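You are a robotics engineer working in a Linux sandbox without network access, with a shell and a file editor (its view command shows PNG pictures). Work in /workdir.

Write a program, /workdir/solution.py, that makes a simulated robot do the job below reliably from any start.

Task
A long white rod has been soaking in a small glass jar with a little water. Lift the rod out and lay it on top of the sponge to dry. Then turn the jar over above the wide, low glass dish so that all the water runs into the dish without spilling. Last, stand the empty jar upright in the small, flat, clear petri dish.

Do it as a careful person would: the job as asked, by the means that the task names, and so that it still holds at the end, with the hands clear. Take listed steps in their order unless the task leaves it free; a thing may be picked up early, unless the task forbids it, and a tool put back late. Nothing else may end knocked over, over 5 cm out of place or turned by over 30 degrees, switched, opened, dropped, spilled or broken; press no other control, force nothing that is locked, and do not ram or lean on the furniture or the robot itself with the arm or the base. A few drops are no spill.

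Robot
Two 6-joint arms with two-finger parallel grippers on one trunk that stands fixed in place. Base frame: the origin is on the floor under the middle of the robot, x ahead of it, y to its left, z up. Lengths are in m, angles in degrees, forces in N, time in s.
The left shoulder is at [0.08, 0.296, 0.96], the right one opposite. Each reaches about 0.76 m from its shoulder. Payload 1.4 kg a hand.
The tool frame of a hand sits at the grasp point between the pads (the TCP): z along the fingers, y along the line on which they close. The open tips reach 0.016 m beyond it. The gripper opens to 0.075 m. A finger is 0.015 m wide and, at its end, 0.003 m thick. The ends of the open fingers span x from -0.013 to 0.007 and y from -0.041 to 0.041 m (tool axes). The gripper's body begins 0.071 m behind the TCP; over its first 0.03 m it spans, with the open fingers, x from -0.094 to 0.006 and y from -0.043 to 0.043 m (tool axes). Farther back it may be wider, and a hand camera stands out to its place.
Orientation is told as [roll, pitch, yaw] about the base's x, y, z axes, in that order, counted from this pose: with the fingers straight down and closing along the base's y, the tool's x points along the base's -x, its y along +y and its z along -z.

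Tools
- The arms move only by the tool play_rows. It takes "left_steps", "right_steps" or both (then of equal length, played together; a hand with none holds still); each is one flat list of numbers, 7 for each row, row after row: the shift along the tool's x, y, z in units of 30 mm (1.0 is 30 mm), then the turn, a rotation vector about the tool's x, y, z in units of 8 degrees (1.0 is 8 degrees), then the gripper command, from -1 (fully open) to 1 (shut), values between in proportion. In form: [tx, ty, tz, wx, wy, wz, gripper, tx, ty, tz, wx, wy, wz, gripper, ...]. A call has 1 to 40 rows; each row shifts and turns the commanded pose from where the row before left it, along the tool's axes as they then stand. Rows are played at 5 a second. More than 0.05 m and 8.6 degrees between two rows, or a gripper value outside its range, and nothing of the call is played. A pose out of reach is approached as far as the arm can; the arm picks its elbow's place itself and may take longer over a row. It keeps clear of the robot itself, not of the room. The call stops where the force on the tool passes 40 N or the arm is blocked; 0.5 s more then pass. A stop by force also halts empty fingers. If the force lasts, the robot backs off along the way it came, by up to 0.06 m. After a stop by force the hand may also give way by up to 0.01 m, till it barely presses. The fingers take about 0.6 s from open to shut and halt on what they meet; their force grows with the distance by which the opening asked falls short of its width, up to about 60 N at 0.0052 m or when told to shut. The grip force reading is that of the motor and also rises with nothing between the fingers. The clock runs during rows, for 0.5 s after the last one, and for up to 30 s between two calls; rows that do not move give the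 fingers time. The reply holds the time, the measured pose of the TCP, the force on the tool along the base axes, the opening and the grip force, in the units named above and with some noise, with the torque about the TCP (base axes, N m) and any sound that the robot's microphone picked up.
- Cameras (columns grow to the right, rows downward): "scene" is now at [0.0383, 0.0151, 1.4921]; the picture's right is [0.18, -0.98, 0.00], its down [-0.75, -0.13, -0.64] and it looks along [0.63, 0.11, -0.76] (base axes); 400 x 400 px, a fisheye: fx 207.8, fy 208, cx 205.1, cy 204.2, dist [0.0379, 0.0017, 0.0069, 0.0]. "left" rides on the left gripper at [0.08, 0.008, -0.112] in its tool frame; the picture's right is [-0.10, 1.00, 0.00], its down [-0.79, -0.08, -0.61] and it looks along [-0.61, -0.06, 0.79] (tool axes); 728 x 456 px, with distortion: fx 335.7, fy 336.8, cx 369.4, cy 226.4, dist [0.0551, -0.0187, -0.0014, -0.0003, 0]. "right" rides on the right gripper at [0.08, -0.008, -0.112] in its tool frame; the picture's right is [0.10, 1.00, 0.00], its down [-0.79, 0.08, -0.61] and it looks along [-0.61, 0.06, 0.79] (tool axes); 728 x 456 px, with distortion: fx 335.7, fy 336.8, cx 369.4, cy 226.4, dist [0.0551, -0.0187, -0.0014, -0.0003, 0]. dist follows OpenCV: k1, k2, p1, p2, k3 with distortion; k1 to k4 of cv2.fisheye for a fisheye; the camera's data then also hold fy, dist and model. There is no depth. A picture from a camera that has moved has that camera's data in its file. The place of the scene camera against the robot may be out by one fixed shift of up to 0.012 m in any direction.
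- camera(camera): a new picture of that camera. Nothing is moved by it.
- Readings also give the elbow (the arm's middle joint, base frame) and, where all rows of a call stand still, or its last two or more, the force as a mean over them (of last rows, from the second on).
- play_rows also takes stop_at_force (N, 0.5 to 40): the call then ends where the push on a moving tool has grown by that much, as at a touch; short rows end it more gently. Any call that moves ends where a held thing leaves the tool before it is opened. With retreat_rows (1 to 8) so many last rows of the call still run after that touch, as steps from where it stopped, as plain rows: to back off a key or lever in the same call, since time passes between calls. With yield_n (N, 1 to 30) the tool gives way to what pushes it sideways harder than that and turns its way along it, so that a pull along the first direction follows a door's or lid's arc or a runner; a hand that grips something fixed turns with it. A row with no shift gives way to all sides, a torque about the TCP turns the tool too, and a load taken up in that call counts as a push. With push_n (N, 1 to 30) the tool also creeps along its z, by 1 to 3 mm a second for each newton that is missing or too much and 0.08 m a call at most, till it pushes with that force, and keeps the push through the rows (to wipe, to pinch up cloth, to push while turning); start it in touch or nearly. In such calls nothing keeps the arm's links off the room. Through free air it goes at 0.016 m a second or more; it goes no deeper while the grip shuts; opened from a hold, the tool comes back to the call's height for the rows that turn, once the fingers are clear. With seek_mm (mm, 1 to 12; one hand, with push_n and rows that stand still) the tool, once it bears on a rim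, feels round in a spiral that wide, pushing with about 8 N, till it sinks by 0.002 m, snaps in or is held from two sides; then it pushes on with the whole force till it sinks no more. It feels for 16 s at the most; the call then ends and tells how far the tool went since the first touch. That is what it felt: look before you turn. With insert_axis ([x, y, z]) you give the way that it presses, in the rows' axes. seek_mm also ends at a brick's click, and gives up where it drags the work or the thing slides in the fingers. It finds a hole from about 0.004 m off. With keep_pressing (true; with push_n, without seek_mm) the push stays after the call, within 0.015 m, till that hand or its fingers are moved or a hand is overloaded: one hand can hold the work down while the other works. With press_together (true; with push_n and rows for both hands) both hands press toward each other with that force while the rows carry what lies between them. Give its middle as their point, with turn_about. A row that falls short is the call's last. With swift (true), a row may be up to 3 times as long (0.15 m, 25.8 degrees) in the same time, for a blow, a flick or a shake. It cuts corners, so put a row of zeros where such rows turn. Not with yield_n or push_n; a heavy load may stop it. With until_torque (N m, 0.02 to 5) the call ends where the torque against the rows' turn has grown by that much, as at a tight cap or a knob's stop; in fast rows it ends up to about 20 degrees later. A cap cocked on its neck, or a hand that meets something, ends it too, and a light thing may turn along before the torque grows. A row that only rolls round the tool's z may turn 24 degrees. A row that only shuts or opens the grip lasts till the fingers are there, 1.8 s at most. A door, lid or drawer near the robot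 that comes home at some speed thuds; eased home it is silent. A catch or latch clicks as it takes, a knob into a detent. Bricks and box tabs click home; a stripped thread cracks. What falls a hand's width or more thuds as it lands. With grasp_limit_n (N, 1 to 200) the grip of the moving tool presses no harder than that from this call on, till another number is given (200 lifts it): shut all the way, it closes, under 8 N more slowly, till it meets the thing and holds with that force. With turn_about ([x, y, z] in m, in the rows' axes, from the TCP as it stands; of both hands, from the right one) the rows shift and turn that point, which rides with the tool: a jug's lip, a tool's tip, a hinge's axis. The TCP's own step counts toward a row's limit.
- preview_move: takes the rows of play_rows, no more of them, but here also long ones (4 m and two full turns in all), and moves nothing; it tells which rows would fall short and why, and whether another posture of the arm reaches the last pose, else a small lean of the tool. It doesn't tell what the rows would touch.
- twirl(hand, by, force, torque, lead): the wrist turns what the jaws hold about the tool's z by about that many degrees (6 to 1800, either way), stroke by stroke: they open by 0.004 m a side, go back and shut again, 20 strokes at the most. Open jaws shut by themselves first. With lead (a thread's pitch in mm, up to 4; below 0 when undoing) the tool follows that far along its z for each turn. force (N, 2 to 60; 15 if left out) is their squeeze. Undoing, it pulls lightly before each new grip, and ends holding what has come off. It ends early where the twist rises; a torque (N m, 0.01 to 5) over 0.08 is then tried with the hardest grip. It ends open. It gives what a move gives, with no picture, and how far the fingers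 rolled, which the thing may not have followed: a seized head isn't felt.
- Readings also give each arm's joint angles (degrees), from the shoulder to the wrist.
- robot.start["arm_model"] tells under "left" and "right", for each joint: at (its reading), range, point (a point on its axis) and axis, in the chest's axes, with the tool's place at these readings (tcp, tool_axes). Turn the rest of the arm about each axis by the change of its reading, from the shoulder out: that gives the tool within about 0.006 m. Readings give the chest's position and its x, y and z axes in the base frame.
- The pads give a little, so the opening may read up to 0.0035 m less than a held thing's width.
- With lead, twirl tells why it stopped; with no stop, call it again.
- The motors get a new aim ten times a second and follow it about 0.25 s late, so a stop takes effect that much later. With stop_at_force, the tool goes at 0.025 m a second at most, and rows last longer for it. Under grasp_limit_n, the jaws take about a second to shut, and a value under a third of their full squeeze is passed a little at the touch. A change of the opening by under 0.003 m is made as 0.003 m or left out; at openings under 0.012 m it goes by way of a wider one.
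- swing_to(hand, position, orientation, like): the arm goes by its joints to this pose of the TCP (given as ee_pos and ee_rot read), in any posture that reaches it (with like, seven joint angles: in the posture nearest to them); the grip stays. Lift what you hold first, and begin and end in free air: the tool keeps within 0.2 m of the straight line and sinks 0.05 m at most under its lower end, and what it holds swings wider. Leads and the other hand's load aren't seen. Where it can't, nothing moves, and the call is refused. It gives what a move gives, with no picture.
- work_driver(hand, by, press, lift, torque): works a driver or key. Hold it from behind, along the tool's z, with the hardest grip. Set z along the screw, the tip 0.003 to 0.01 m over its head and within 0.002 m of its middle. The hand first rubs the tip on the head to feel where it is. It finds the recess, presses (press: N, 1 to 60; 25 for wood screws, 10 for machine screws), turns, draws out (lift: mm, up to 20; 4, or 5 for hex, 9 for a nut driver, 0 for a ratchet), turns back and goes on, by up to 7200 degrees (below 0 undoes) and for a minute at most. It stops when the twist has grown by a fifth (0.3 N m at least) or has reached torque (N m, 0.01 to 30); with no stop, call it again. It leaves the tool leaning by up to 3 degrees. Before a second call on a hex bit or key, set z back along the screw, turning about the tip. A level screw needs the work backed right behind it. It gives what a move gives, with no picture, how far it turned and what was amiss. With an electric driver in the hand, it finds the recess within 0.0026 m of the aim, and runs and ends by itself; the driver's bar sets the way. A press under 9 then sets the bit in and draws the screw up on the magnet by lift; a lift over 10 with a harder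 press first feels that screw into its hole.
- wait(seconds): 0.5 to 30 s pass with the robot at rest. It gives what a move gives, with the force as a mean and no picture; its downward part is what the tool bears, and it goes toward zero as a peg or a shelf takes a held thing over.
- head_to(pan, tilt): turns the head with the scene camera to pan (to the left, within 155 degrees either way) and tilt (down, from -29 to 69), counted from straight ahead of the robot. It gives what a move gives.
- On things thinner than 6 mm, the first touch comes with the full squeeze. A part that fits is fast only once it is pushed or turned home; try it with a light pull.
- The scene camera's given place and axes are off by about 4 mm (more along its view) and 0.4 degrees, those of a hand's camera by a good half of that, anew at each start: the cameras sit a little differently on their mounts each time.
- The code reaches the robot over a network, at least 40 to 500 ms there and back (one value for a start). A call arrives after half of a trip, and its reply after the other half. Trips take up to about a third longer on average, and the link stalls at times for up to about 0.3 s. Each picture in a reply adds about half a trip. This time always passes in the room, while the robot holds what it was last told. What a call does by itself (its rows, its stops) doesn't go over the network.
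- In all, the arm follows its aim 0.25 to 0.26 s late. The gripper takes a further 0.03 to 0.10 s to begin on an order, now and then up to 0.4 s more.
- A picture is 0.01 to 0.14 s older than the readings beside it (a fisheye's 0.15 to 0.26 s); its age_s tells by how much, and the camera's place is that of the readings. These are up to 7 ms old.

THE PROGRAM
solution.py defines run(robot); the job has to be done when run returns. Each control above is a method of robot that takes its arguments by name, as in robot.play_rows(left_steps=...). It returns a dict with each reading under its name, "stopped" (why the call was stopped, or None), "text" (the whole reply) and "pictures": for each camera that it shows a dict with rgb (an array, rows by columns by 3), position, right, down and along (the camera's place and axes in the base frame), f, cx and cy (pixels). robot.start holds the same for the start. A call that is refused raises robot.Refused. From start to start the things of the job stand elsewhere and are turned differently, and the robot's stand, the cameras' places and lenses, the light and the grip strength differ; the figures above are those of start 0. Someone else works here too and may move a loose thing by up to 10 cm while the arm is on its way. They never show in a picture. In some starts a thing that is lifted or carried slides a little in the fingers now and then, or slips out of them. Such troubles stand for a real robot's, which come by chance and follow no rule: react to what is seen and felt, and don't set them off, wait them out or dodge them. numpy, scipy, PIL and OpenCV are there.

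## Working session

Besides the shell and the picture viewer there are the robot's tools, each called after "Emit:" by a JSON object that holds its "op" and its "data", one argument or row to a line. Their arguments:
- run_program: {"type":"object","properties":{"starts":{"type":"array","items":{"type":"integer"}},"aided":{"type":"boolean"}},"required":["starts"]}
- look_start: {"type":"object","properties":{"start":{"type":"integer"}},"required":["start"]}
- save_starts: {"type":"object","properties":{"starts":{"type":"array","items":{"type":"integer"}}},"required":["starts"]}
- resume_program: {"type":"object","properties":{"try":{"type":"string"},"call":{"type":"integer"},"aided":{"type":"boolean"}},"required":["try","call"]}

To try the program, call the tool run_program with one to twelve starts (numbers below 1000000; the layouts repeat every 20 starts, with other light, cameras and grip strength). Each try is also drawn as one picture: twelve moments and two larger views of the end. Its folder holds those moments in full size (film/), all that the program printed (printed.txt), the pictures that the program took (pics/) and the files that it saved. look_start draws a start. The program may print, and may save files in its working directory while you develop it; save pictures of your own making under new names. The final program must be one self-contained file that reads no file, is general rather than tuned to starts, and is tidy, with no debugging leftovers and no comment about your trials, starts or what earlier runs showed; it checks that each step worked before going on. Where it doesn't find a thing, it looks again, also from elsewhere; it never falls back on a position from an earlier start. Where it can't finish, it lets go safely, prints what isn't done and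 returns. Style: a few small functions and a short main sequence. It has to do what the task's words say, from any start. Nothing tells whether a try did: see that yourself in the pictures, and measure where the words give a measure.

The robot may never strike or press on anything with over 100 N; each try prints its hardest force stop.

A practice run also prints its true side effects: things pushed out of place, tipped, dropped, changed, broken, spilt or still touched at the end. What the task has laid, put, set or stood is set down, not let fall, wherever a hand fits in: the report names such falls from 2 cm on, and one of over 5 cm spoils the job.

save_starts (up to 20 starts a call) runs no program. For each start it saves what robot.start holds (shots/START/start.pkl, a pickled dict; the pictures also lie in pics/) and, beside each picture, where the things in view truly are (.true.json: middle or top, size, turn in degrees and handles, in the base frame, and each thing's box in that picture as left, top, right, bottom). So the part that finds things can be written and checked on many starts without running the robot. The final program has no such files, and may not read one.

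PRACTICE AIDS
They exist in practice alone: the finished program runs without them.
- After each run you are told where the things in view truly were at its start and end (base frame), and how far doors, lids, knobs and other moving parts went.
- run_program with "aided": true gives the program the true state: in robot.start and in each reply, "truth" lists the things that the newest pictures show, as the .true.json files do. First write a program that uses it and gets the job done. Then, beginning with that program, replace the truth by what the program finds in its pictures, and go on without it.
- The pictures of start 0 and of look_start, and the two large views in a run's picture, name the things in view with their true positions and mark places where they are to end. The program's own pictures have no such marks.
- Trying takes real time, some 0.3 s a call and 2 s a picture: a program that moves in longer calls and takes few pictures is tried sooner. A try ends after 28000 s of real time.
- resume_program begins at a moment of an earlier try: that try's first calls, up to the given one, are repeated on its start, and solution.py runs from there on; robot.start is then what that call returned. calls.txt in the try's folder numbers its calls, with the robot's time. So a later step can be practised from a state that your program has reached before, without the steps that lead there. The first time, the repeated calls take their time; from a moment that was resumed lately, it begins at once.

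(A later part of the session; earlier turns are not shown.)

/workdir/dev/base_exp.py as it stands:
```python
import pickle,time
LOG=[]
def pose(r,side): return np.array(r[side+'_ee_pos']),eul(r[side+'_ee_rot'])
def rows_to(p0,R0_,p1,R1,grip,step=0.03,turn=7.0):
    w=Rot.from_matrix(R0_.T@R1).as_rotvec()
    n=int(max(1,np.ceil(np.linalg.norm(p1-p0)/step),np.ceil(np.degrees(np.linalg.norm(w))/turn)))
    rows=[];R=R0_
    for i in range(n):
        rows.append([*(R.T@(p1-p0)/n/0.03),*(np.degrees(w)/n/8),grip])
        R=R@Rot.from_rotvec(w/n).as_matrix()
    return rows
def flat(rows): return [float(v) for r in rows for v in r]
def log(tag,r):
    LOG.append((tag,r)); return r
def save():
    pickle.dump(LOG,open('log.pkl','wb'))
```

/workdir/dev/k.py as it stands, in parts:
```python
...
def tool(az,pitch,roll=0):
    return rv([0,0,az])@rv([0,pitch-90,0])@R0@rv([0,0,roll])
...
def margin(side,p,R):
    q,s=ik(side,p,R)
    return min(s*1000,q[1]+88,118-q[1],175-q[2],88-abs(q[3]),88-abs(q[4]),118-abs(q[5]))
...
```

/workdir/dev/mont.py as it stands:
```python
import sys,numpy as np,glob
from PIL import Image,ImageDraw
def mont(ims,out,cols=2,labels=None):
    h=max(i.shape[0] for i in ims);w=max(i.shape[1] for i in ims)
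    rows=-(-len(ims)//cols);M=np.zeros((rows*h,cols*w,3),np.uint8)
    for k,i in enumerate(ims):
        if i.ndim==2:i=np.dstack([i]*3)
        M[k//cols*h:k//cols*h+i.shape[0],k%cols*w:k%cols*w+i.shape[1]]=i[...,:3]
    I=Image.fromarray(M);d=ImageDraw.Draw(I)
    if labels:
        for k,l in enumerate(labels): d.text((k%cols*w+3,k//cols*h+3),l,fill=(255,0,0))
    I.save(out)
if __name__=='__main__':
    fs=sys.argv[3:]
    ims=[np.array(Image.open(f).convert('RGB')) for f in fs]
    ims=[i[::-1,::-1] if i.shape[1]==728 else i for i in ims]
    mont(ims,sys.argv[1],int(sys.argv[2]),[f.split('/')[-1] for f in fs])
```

View /tmp/a.png

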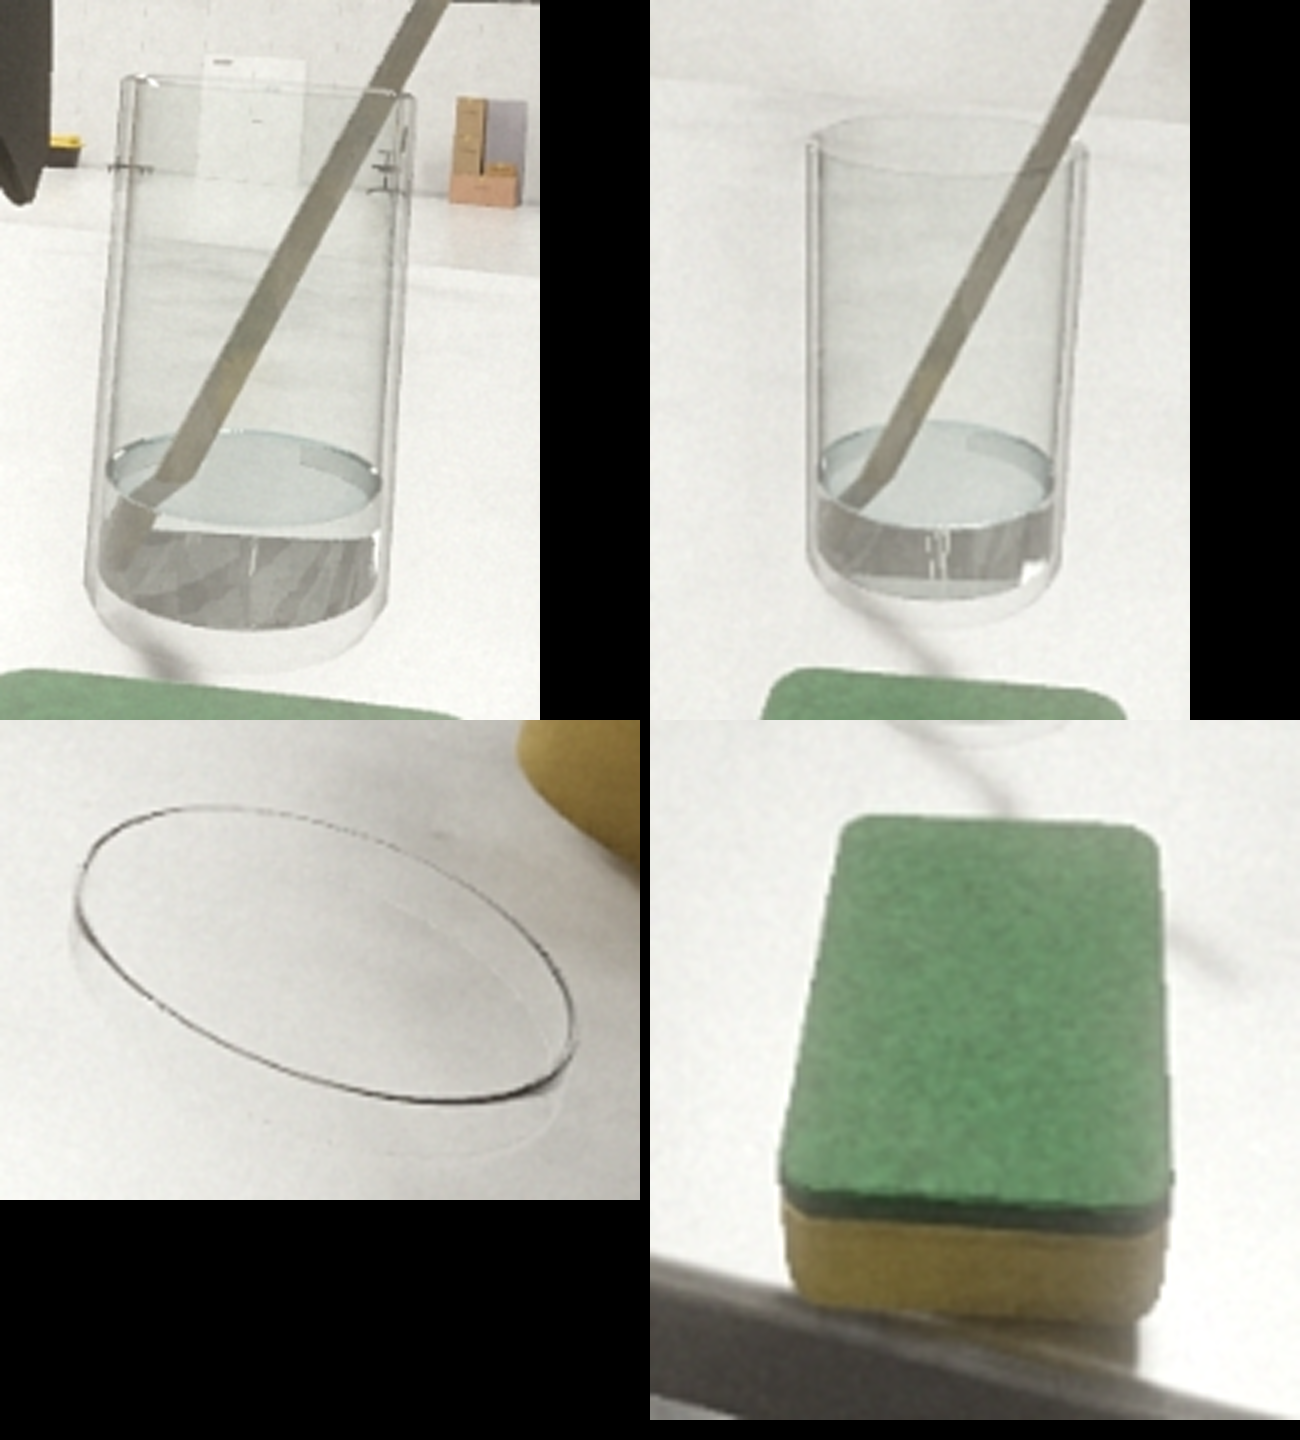

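```bash
cd /workdir/dev; cat > e2.py <<'E'
def run(robot):
    r=log(('start',None),robot.start)
    r=robot.head_to(pan=0,tilt=45)
    c=robot.camera(camera='scene');log(('scene',r),c)
    T={t['name']:np.array(t['centre']) for t in c['truth']}
    st={s:pose(robot.start,s) for s in('left','right')}
    def go(p1,R1,tag=None,side='right'):
        p1=np.array(p1,float);p,R=st[side]
        if margin(side,p1,R1)<2: print('skip',tag,margin(side,p1,R1));return
        rows=rows_to(p,R,p1,R1,-1)
        r=robot.play_rows(**{side+'_steps':flat(rows+[[0]*6+[-1]]*2)})
        st[side]=p1,R1
        if r['stopped'] or 'reach' in r['text']: print(tag,r['stopped'],r['text'][-700:])
        if tag: log((tag,r,(p1,R1)),robot.camera(camera=side))
    def az(c,side='right'): return np.degrees(np.arctan2(c[1]-(0.3 if side=='left' else -0.3),c[0]-0.06))
    def back(c,d,z,side='right',lat=0):
        a=np.radians(az(c,side));return [c[0]-d*np.cos(a)-lat*np.sin(a),c[1]-d*np.sin(a)+lat*np.cos(a),z]
    J,S,P,D=T['rod jar'],T['sponge'],T['petri dish'],T['crystallising dish']
    go([0.37,-0.3,1.0],tool(0,75))
    go([0.40,-0.25,1.12],tool(5,55),'s0')
    go(back(J,0.25,1.12),tool(az(J),55),'s1')
    go(back(J,0.2,1.08),tool(az(J),50),'j1')
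    go(back(J,0.15,1.06),tool(az(J),45),'j2')
    go(back(J,0.12,1.05),tool(az(J),30),'j3')
    go(back(J,0.08,1.07,lat=-0.02),tool(az(J),10,25),'r1')
    go(back(J,0.06,1.06,lat=-0.03),tool(az(J),20,25),'r2')
    go(back(J,0.10,1.01),tool(az(J),30),'j4')
    go(back(J,0.07,1.0),tool(az(J),30),'j5')
    go(back(J,0.15,1.06),tool(az(J),45),'j6')
    go(back(S,0.06,1.08,lat=-0.05),tool(az(S),40,90),'p1')
    go(back(S,0.04,1.0,lat=-0.05),tool(az(S),40,90),'p2')
    go(back(J,0.2,1.12),tool(az(J),40,0),'j7')
    go(back(P,0.15,1.08),tool(az(P),55,0),'q1')
    go(back(P,0.10,1.02),tool(az(P),40,0),'q2')
    go(back(J,0.22,1.14),tool(az(J),40,0))
    go(back(D,0.25,1.14),tool(az(D),40,0),'d1')
    go(back(J,0.22,1.10),tool(az(J),40,-80),'d2')
    go([0.40,-0.25,1.12],tool(5,55),'s2')
    go([0.36,-0.36,1.05],tool(-10,65))
    log(('scene2',r),robot.camera(camera='scene'))
    go([0.28,0.27,1.0],tool(-5,80),side='left')
    go(back(J,0.28,1.12,'left'),tool(az(J,'left'),55),'l1','left')
    go(back(J,0.2,1.08,'left'),tool(az(J,'left'),45),'l2','left')
    go(back(J,0.12,1.09,'left'),tool(az(J,'left'),30),'l3','left')
    save()
E
cat k.py base_exp.py e2.py > ../solution.py
```

```text
(no output)
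```

Emit:
{"op": "run_program", "data": {
  "starts": [0,1,2,3,4,5,6,7,8,9,10,11],
  "aided": true
}}

```text
start 0: the program ran to its end; ended at 54 s after 49 calls; force stops 0; side effects: none; picture: runs/005_start0/film.png
truly, at the start (base frame, m): white stirring rod middle [0.616, -0.064, 0.98], turned -45.0 degrees; sponge middle [0.492, -0.116, 0.896]; rod jar middle [0.601, -0.049, 0.935], turned -45.0 degrees; crystallising dish middle [0.506, 0.144, 0.922], turned 50.0 degrees; petri dish middle [0.618, -0.192, 0.887], turned 109.0 degrees; lab wipes box middle [0.51, 0.433, 1.051], turned -56.0 degrees; masking tape roll middle [0.736, -0.29, 0.904], turned -45.0 degrees
truly, at the end (base frame, m): white stirring rod middle [0.616, -0.064, 0.98], turned -45.0 degrees; sponge middle [0.492, -0.116, 0.896]; rod jar middle [0.601, -0.049, 0.935], turned -45.0 degrees; crystallising dish middle [0.506, 0.144, 0.922], turned 50.0 degrees; petri dish middle [0.618, -0.192, 0.887], turned 109.0 degrees; masking tape roll middle [0.736, -0.29, 0.904], turned -45.0 degrees; lab wipes box middle [0.51, 0.433, 1.051], turned -56.0 degrees; yellow spray bottle middle [0.679, -0.677, 1.06], turned -10.0 degrees

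start 1: the program ran to its end; ended at 62 s after 49 calls; force stops 0; side effects: none; picture: runs/005_start1/film.png
truly, at the start (base frame, m): white stirring rod middle [0.651, -0.029, 0.98], turned -45.0 degrees; sponge middle [0.513, 0.01, 0.896]; rod jar middle [0.636, -0.014, 0.935], turned -45.0 degrees; crystallising dish middle [0.59, 0.185, 0.922], turned -127.0 degrees; petri dish middle [0.652, -0.175, 0.887], turned -57.0 degrees; lab wipes box middle [0.545, 0.468, 1.051], turned -56.0 degrees; masking tape roll middle [0.771, -0.255, 0.904], turned -45.0 degrees
truly, at the end (base frame, m): white stirring rod middle [0.651, -0.029, 0.98], turned -45.0 degrees; sponge middle [0.513, 0.01, 0.896]; rod jar middle [0.636, -0.014, 0.935], turned -45.0 degrees; crystallising dish middle [0.59, 0.185, 0.922], turned -127.0 degrees; petri dish middle [0.652, -0.175, 0.887], turned -57.0 degrees; masking tape roll middle [0.771, -0.255, 0.904], turned -45.0 degrees

start 2: the program ran to its end; ended at 72 s after 47 calls; force stops 0; side effects: none; picture: runs/005_start2/film.png
truly, at the start (base frame, m): white stirring rod middle [0.651, -0.029, 0.98], turned -45.0 degrees; sponge middle [0.583, -0.146, 0.896]; rod jar middle [0.636, -0.014, 0.935], turned -45.0 degrees; crystallising dish middle [0.583, 0.156, 0.922], turned -42.0 degrees; petri dish middle [0.728, -0.108, 0.887], turned 132.0 degrees; lab wipes box middle [0.545, 0.468, 1.051], turned -56.0 degrees; masking tape roll middle [0.771, -0.255, 0.904], turned -45.0 degrees
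truly, at the end (base frame, m): white stirring rod middle [0.651, -0.029, 0.98], turned -45.0 degrees; sponge middle [0.583, -0.146, 0.896]; rod jar middle [0.636, -0.014, 0.935], turned -45.0 degrees; crystallising dish middle [0.583, 0.156, 0.922], turned -42.0 degrees; petri dish middle [0.728, -0.108, 0.887], turned 132.0 degrees; masking tape roll middle [0.771, -0.255, 0.904], turned -45.0 degrees; lab wipes box middle [0.545, 0.468, 1.051], turned -56.0 degrees
skip q1 -27.970879785289338

start 3: the program ran to its end; ended at 67 s after 47 calls; force stops 0; side effects: none; picture: runs/005_start3/film.png
truly, at the start (base frame, m): white stirring rod middle [0.686, 0.007, 0.98], turned -45.0 degrees; sponge middle [0.584, -0.048, 0.896]; rod jar middle [0.672, 0.021, 0.935], turned -45.0 degrees; crystallising dish middle [0.658, 0.223, 0.922], turned 50.0 degrees; petri dish middle [0.627, -0.176, 0.887], turned 38.0 degrees; lab wipes box middle [0.581, 0.504, 1.051], turned -56.0 degrees; masking tape roll middle [0.806, -0.22, 0.904], turned -45.0 degrees
truly, at the end (base frame, m): white stirring rod middle [0.686, 0.007, 0.98], turned -45.0 degrees; sponge middle [0.584, -0.048, 0.896]; rod jar middle [0.672, 0.021, 0.935], turned -45.0 degrees; crystallising dish middle [0.658, 0.223, 0.922], turned 50.0 degrees; petri dish middle [0.627, -0.176, 0.887], turned 38.0 degrees; masking tape roll middle [0.806, -0.22, 0.904], turned -45.0 degrees; lab wipes box middle [0.581, 0.504, 1.051], turned -56.0 degrees
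skip d1 -4.762633365487212

start 4: the program ran to its end; ended at 61 s after 49 calls; force stops 0; side effects: none; picture: runs/005_start4/film.png
truly, at the start (base frame, m): white stirring rod middle [0.651, -0.029, 0.98], turned -45.0 degrees; sponge middle [0.501, 0.001, 0.896]; rod jar middle [0.636, -0.014, 0.935], turned -45.0 degrees; crystallising dish middle [0.596, 0.185, 0.922], turned 30.0 degrees; petri dish middle [0.553, -0.177, 0.887], turned 48.0 degrees; lab wipes box middle [0.545, 0.468, 1.051], turned -56.0 degrees; masking tape roll middle [0.771, -0.255, 0.904], turned -45.0 degrees
truly, at the end (base frame, m): white stirring rod middle [0.651, -0.029, 0.98], turned -45.0 degrees; sponge middle [0.501, 0.001, 0.896]; rod jar middle [0.636, -0.014, 0.935], turned -45.0 degrees; crystallising dish middle [0.596, 0.185, 0.922], turned 30.0 degrees; petri dish middle [0.553, -0.177, 0.887], turned 48.0 degrees; masking tape roll middle [0.771, -0.255, 0.904], turned -45.0 degrees; lab wipes box middle [0.545, 0.468, 1.051], turned -56.0 degrees; yellow spray bottle middle [0.715, -0.642, 1.06], turned -10.0 degrees

start 5: the program ran to its end; ended at 56 s after 49 calls; force stops 0; side effects: none; picture: runs/005_start5/film.png
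truly, at the start (base frame, m): white stirring rod middle [0.651, -0.029, 0.98], turned -45.0 degrees; sponge middle [0.515, -0.084, 0.896]; rod jar middle [0.636, -0.014, 0.935], turned -45.0 degrees; crystallising dish middle [0.602, 0.195, 0.922], turned -37.0 degrees; petri dish middle [0.632, -0.16, 0.887], turned -132.0 degrees; lab wipes box middle [0.545, 0.468, 1.051], turned -56.0 degrees; masking tape roll middle [0.771, -0.255, 0.904], turned -45.0 degrees
truly, at the end (base frame, m): white stirring rod middle [0.651, -0.029, 0.98], turned -45.0 degrees; sponge middle [0.515, -0.084, 0.896]; rod jar middle [0.636, -0.014, 0.935], turned -45.0 degrees; crystallising dish middle [0.602, 0.195, 0.922], turned -37.0 degrees; petri dish middle [0.632, -0.16, 0.887], turned -132.0 degrees; masking tape roll middle [0.771, -0.255, 0.904], turned -45.0 degrees; lab wipes box middle [0.545, 0.468, 1.051], turned -56.0 degrees

start 6: the program ran to its end; ended at 79 s after 49 calls; force stops 0; side effects: none; picture: runs/005_start6/film.png
truly, at the start (base frame, m): white stirring rod middle [0.651, -0.099, 0.98], turned -45.0 degrees; sponge middle [0.503, -0.075, 0.896]; rod jar middle [0.636, -0.085, 0.935], turned -45.0 degrees; crystallising dish middle [0.562, 0.109, 0.922], turned -45.0 degrees; petri dish middle [0.549, -0.258, 0.887], turned 30.0 degrees; lab wipes box middle [0.545, 0.398, 1.051], turned -56.0 degrees; masking tape roll middle [0.771, -0.326, 0.904], turned -45.0 degrees; grey spray bottle middle [0.607, 0.573, 1.035], turned -55.0 degrees
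truly, at the end (base frame, m): white stirring rod middle [0.651, -0.099, 0.98], turned -45.0 degrees; sponge middle [0.503, -0.075, 0.896]; rod jar middle [0.636, -0.085, 0.935], turned -45.0 degrees; crystallising dish middle [0.562, 0.109, 0.922], turned -45.0 degrees; petri dish middle [0.549, -0.258, 0.887], turned 30.0 degrees; lab wipes box middle [0.545, 0.398, 1.051], turned -56.0 degrees; masking tape roll middle [0.771, -0.326, 0.904], turned -45.0 degrees

start 7: the program ran to its end; ended at 75 s after 49 calls; force stops 0; side effects: none; picture: runs/005_start7/film.png
truly, at the start (base frame, m): white stirring rod middle [0.651, -0.029, 0.98], turned -45.0 degrees; sponge middle [0.532, -0.124, 0.896]; rod jar middle [0.636, -0.014, 0.935], turned -45.0 degrees; crystallising dish middle [0.562, 0.18, 0.922], turned -45.0 degrees; petri dish middle [0.674, -0.172, 0.887], turned 118.0 degrees; lab wipes box middle [0.545, 0.468, 1.051], turned -56.0 degrees; masking tape roll middle [0.771, -0.255, 0.904], turned -45.0 degrees
truly, at the end (base frame, m): white stirring rod middle [0.651, -0.029, 0.98], turned -45.0 degrees; sponge middle [0.532, -0.124, 0.896]; rod jar middle [0.636, -0.014, 0.935], turned -45.0 degrees; crystallising dish middle [0.562, 0.18, 0.922], turned -45.0 degrees; petri dish middle [0.674, -0.172, 0.887], turned 118.0 degrees; masking tape roll middle [0.771, -0.255, 0.904], turned -45.0 degrees; lab wipes box middle [0.545, 0.468, 1.051], turned -56.0 degrees

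start 8: the program ran to its end; ended at 55 s after 49 calls; force stops 0; side effects: none; picture: runs/005_start8/film.png
truly, at the start (base frame, m): white stirring rod middle [0.686, -0.064, 0.98], turned -45.0 degrees; sponge middle [0.576, -0.098, 0.896]; rod jar middle [0.672, -0.049, 0.935], turned -45.0 degrees; crystallising dish middle [0.63, 0.125, 0.922], turned 48.0 degrees; petri dish middle [0.634, -0.247, 0.887], turned -110.0 degrees; lab wipes box middle [0.581, 0.433, 1.051], turned -56.0 degrees; masking tape roll middle [0.806, -0.29, 0.904], turned -45.0 degrees
truly, at the end (base frame, m): white stirring rod middle [0.686, -0.064, 0.98], turned -45.0 degrees; sponge middle [0.576, -0.098, 0.896]; rod jar middle [0.672, -0.049, 0.935], turned -45.0 degrees; crystallising dish middle [0.63, 0.125, 0.922], turned 48.0 degrees; petri dish middle [0.634, -0.247, 0.887], turned -110.0 degrees; masking tape roll middle [0.806, -0.29, 0.904], turned -45.0 degrees; lab wipes box middle [0.581, 0.433, 1.051], turned -56.0 degrees

start 9: the program ran to its end; ended at 75 s after 49 calls; force stops 0; side effects: none; picture: runs/005_start9/film.png
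truly, at the start (base frame, m): white stirring rod middle [0.651, -0.029, 0.98], turned -45.0 degrees; sponge middle [0.499, -0.022, 0.896]; rod jar middle [0.636, -0.014, 0.935], turned -45.0 degrees; crystallising dish middle [0.562, 0.18, 0.922], turned -45.0 degrees; petri dish middle [0.552, -0.19, 0.887], turned 123.0 degrees; lab wipes box middle [0.545, 0.468, 1.051], turned -56.0 degrees; masking tape roll middle [0.771, -0.255, 0.904], turned -45.0 degrees
truly, at the end (base frame, m): white stirring rod middle [0.651, -0.029, 0.98], turned -45.0 degrees; sponge middle [0.499, -0.022, 0.896]; rod jar middle [0.636, -0.014, 0.935], turned -45.0 degrees; crystallising dish middle [0.562, 0.18, 0.922], turned -45.0 degrees; petri dish middle [0.552, -0.19, 0.887], turned 123.0 degrees; masking tape roll middle [0.771, -0.255, 0.904], turned -45.0 degrees; lab wipes box middle [0.545, 0.468, 1.051], turned -56.0 degrees

start 10: the program ran to its end; ended at 56 s after 49 calls; force stops 0; side effects: none; picture: runs/005_start10/film.png
truly, at the start (base frame, m): white stirring rod middle [0.651, -0.029, 0.98], turned -45.0 degrees; sponge middle [0.479, 0.039, 0.896]; rod jar middle [0.636, -0.014, 0.935], turned -45.0 degrees; crystallising dish middle [0.605, 0.185, 0.922], turned 124.0 degrees; petri dish middle [0.566, -0.086, 0.887], turned 60.0 degrees; lab wipes box middle [0.545, 0.468, 1.051], turned -56.0 degrees; masking tape roll middle [0.771, -0.255, 0.904], turned -45.0 degrees
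truly, at the end (base frame, m): white stirring rod middle [0.651, -0.029, 0.98], turned -45.0 degrees; sponge middle [0.479, 0.039, 0.896]; rod jar middle [0.636, -0.014, 0.935], turned -45.0 degrees; crystallising dish middle [0.605, 0.185, 0.922], turned 124.0 degrees; petri dish middle [0.566, -0.086, 0.887], turned 60.0 degrees; masking tape roll middle [0.771, -0.255, 0.904], turned -45.0 degrees; lab wipes box middle [0.545, 0.468, 1.051], turned -56.0 degrees

start 11: the program ran to its end; ended at 56 s after 49 calls; force stops 0; side effects: none; picture: runs/005_start11/film.png
truly, at the start (base frame, m): white stirring rod middle [0.651, -0.029, 0.98], turned -45.0 degrees; sponge middle [0.483, -0.002, 0.896]; rod jar middle [0.636, -0.014, 0.935], turned -45.0 degrees; crystallising dish middle [0.592, 0.175, 0.922], turned -39.0 degrees; petri dish middle [0.589, -0.235, 0.887], turned 117.0 degrees; lab wipes box middle [0.545, 0.468, 1.051], turned -56.0 degrees; masking tape roll middle [0.771, -0.255, 0.904], turned -45.0 degrees
truly, at the end (base frame, m): white stirring rod middle [0.651, -0.029, 0.98], turned -45.0 degrees; sponge middle [0.483, -0.002, 0.896]; rod jar middle [0.636, -0.014, 0.935], turned -45.0 degrees; crystallising dish middle [0.592, 0.175, 0.922], turned -39.0 degrees; petri dish middle [0.589, -0.235, 0.887], turned 117.0 degrees; masking tape roll middle [0.771, -0.255, 0.904], turned -45.0 degrees; lab wipes box middle [0.545, 0.468, 1.051], turned -56.0 degrees
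```

```bash
cd /workdir/dev; cat > data.py <<'E'
import pickle,numpy as np
from vis import *
def load(run):
    L=pickle.load(open(run+'/log.pkl','rb'))
    T={}
    for tag,r in L:
        for t in r.get('truth',[]): T.setdefault(t['name'],t)
    V=[]
    for tag,r in L[1:]:
        for n,cam in r['pictures'].items():
            V.append(dict(tag=tag[0],side=n,cam=cam,read=tag[1],cmd=tag[2] if len(tag)>2 else None,truth=r.get('truth')))
    return T,V,L[0][1]
E
python3 -c "
from data import *
T,V,_=load('../runs/005_start2')
ims=[cv2.resize(np.ascontiguousarray(v['cam']['rgb'][::-1,::-1]),None,fx=.66,fy=.66,interpolation=cv2.INTER_AREA) for v in V if v['side']!='scene']
mont(ims,'/tmp/a.png',4,[v['tag'] for v in V if v['side']!='scene'])
ims=[]
for s in range(12):
    T,V,_=load(f'../runs/005_start{s}')
    v=[v for v in V if v['tag']=='j1'][0]
    ims.append(cv2.resize(np.ascontiguousarray(v['cam']['rgb'][::-1,::-1]),None,fx=.8,fy=.8,interpolation=cv2.INTER_AREA))
mont(ims,'/tmp/b.png',3)
"
```

```text
(no output)
```

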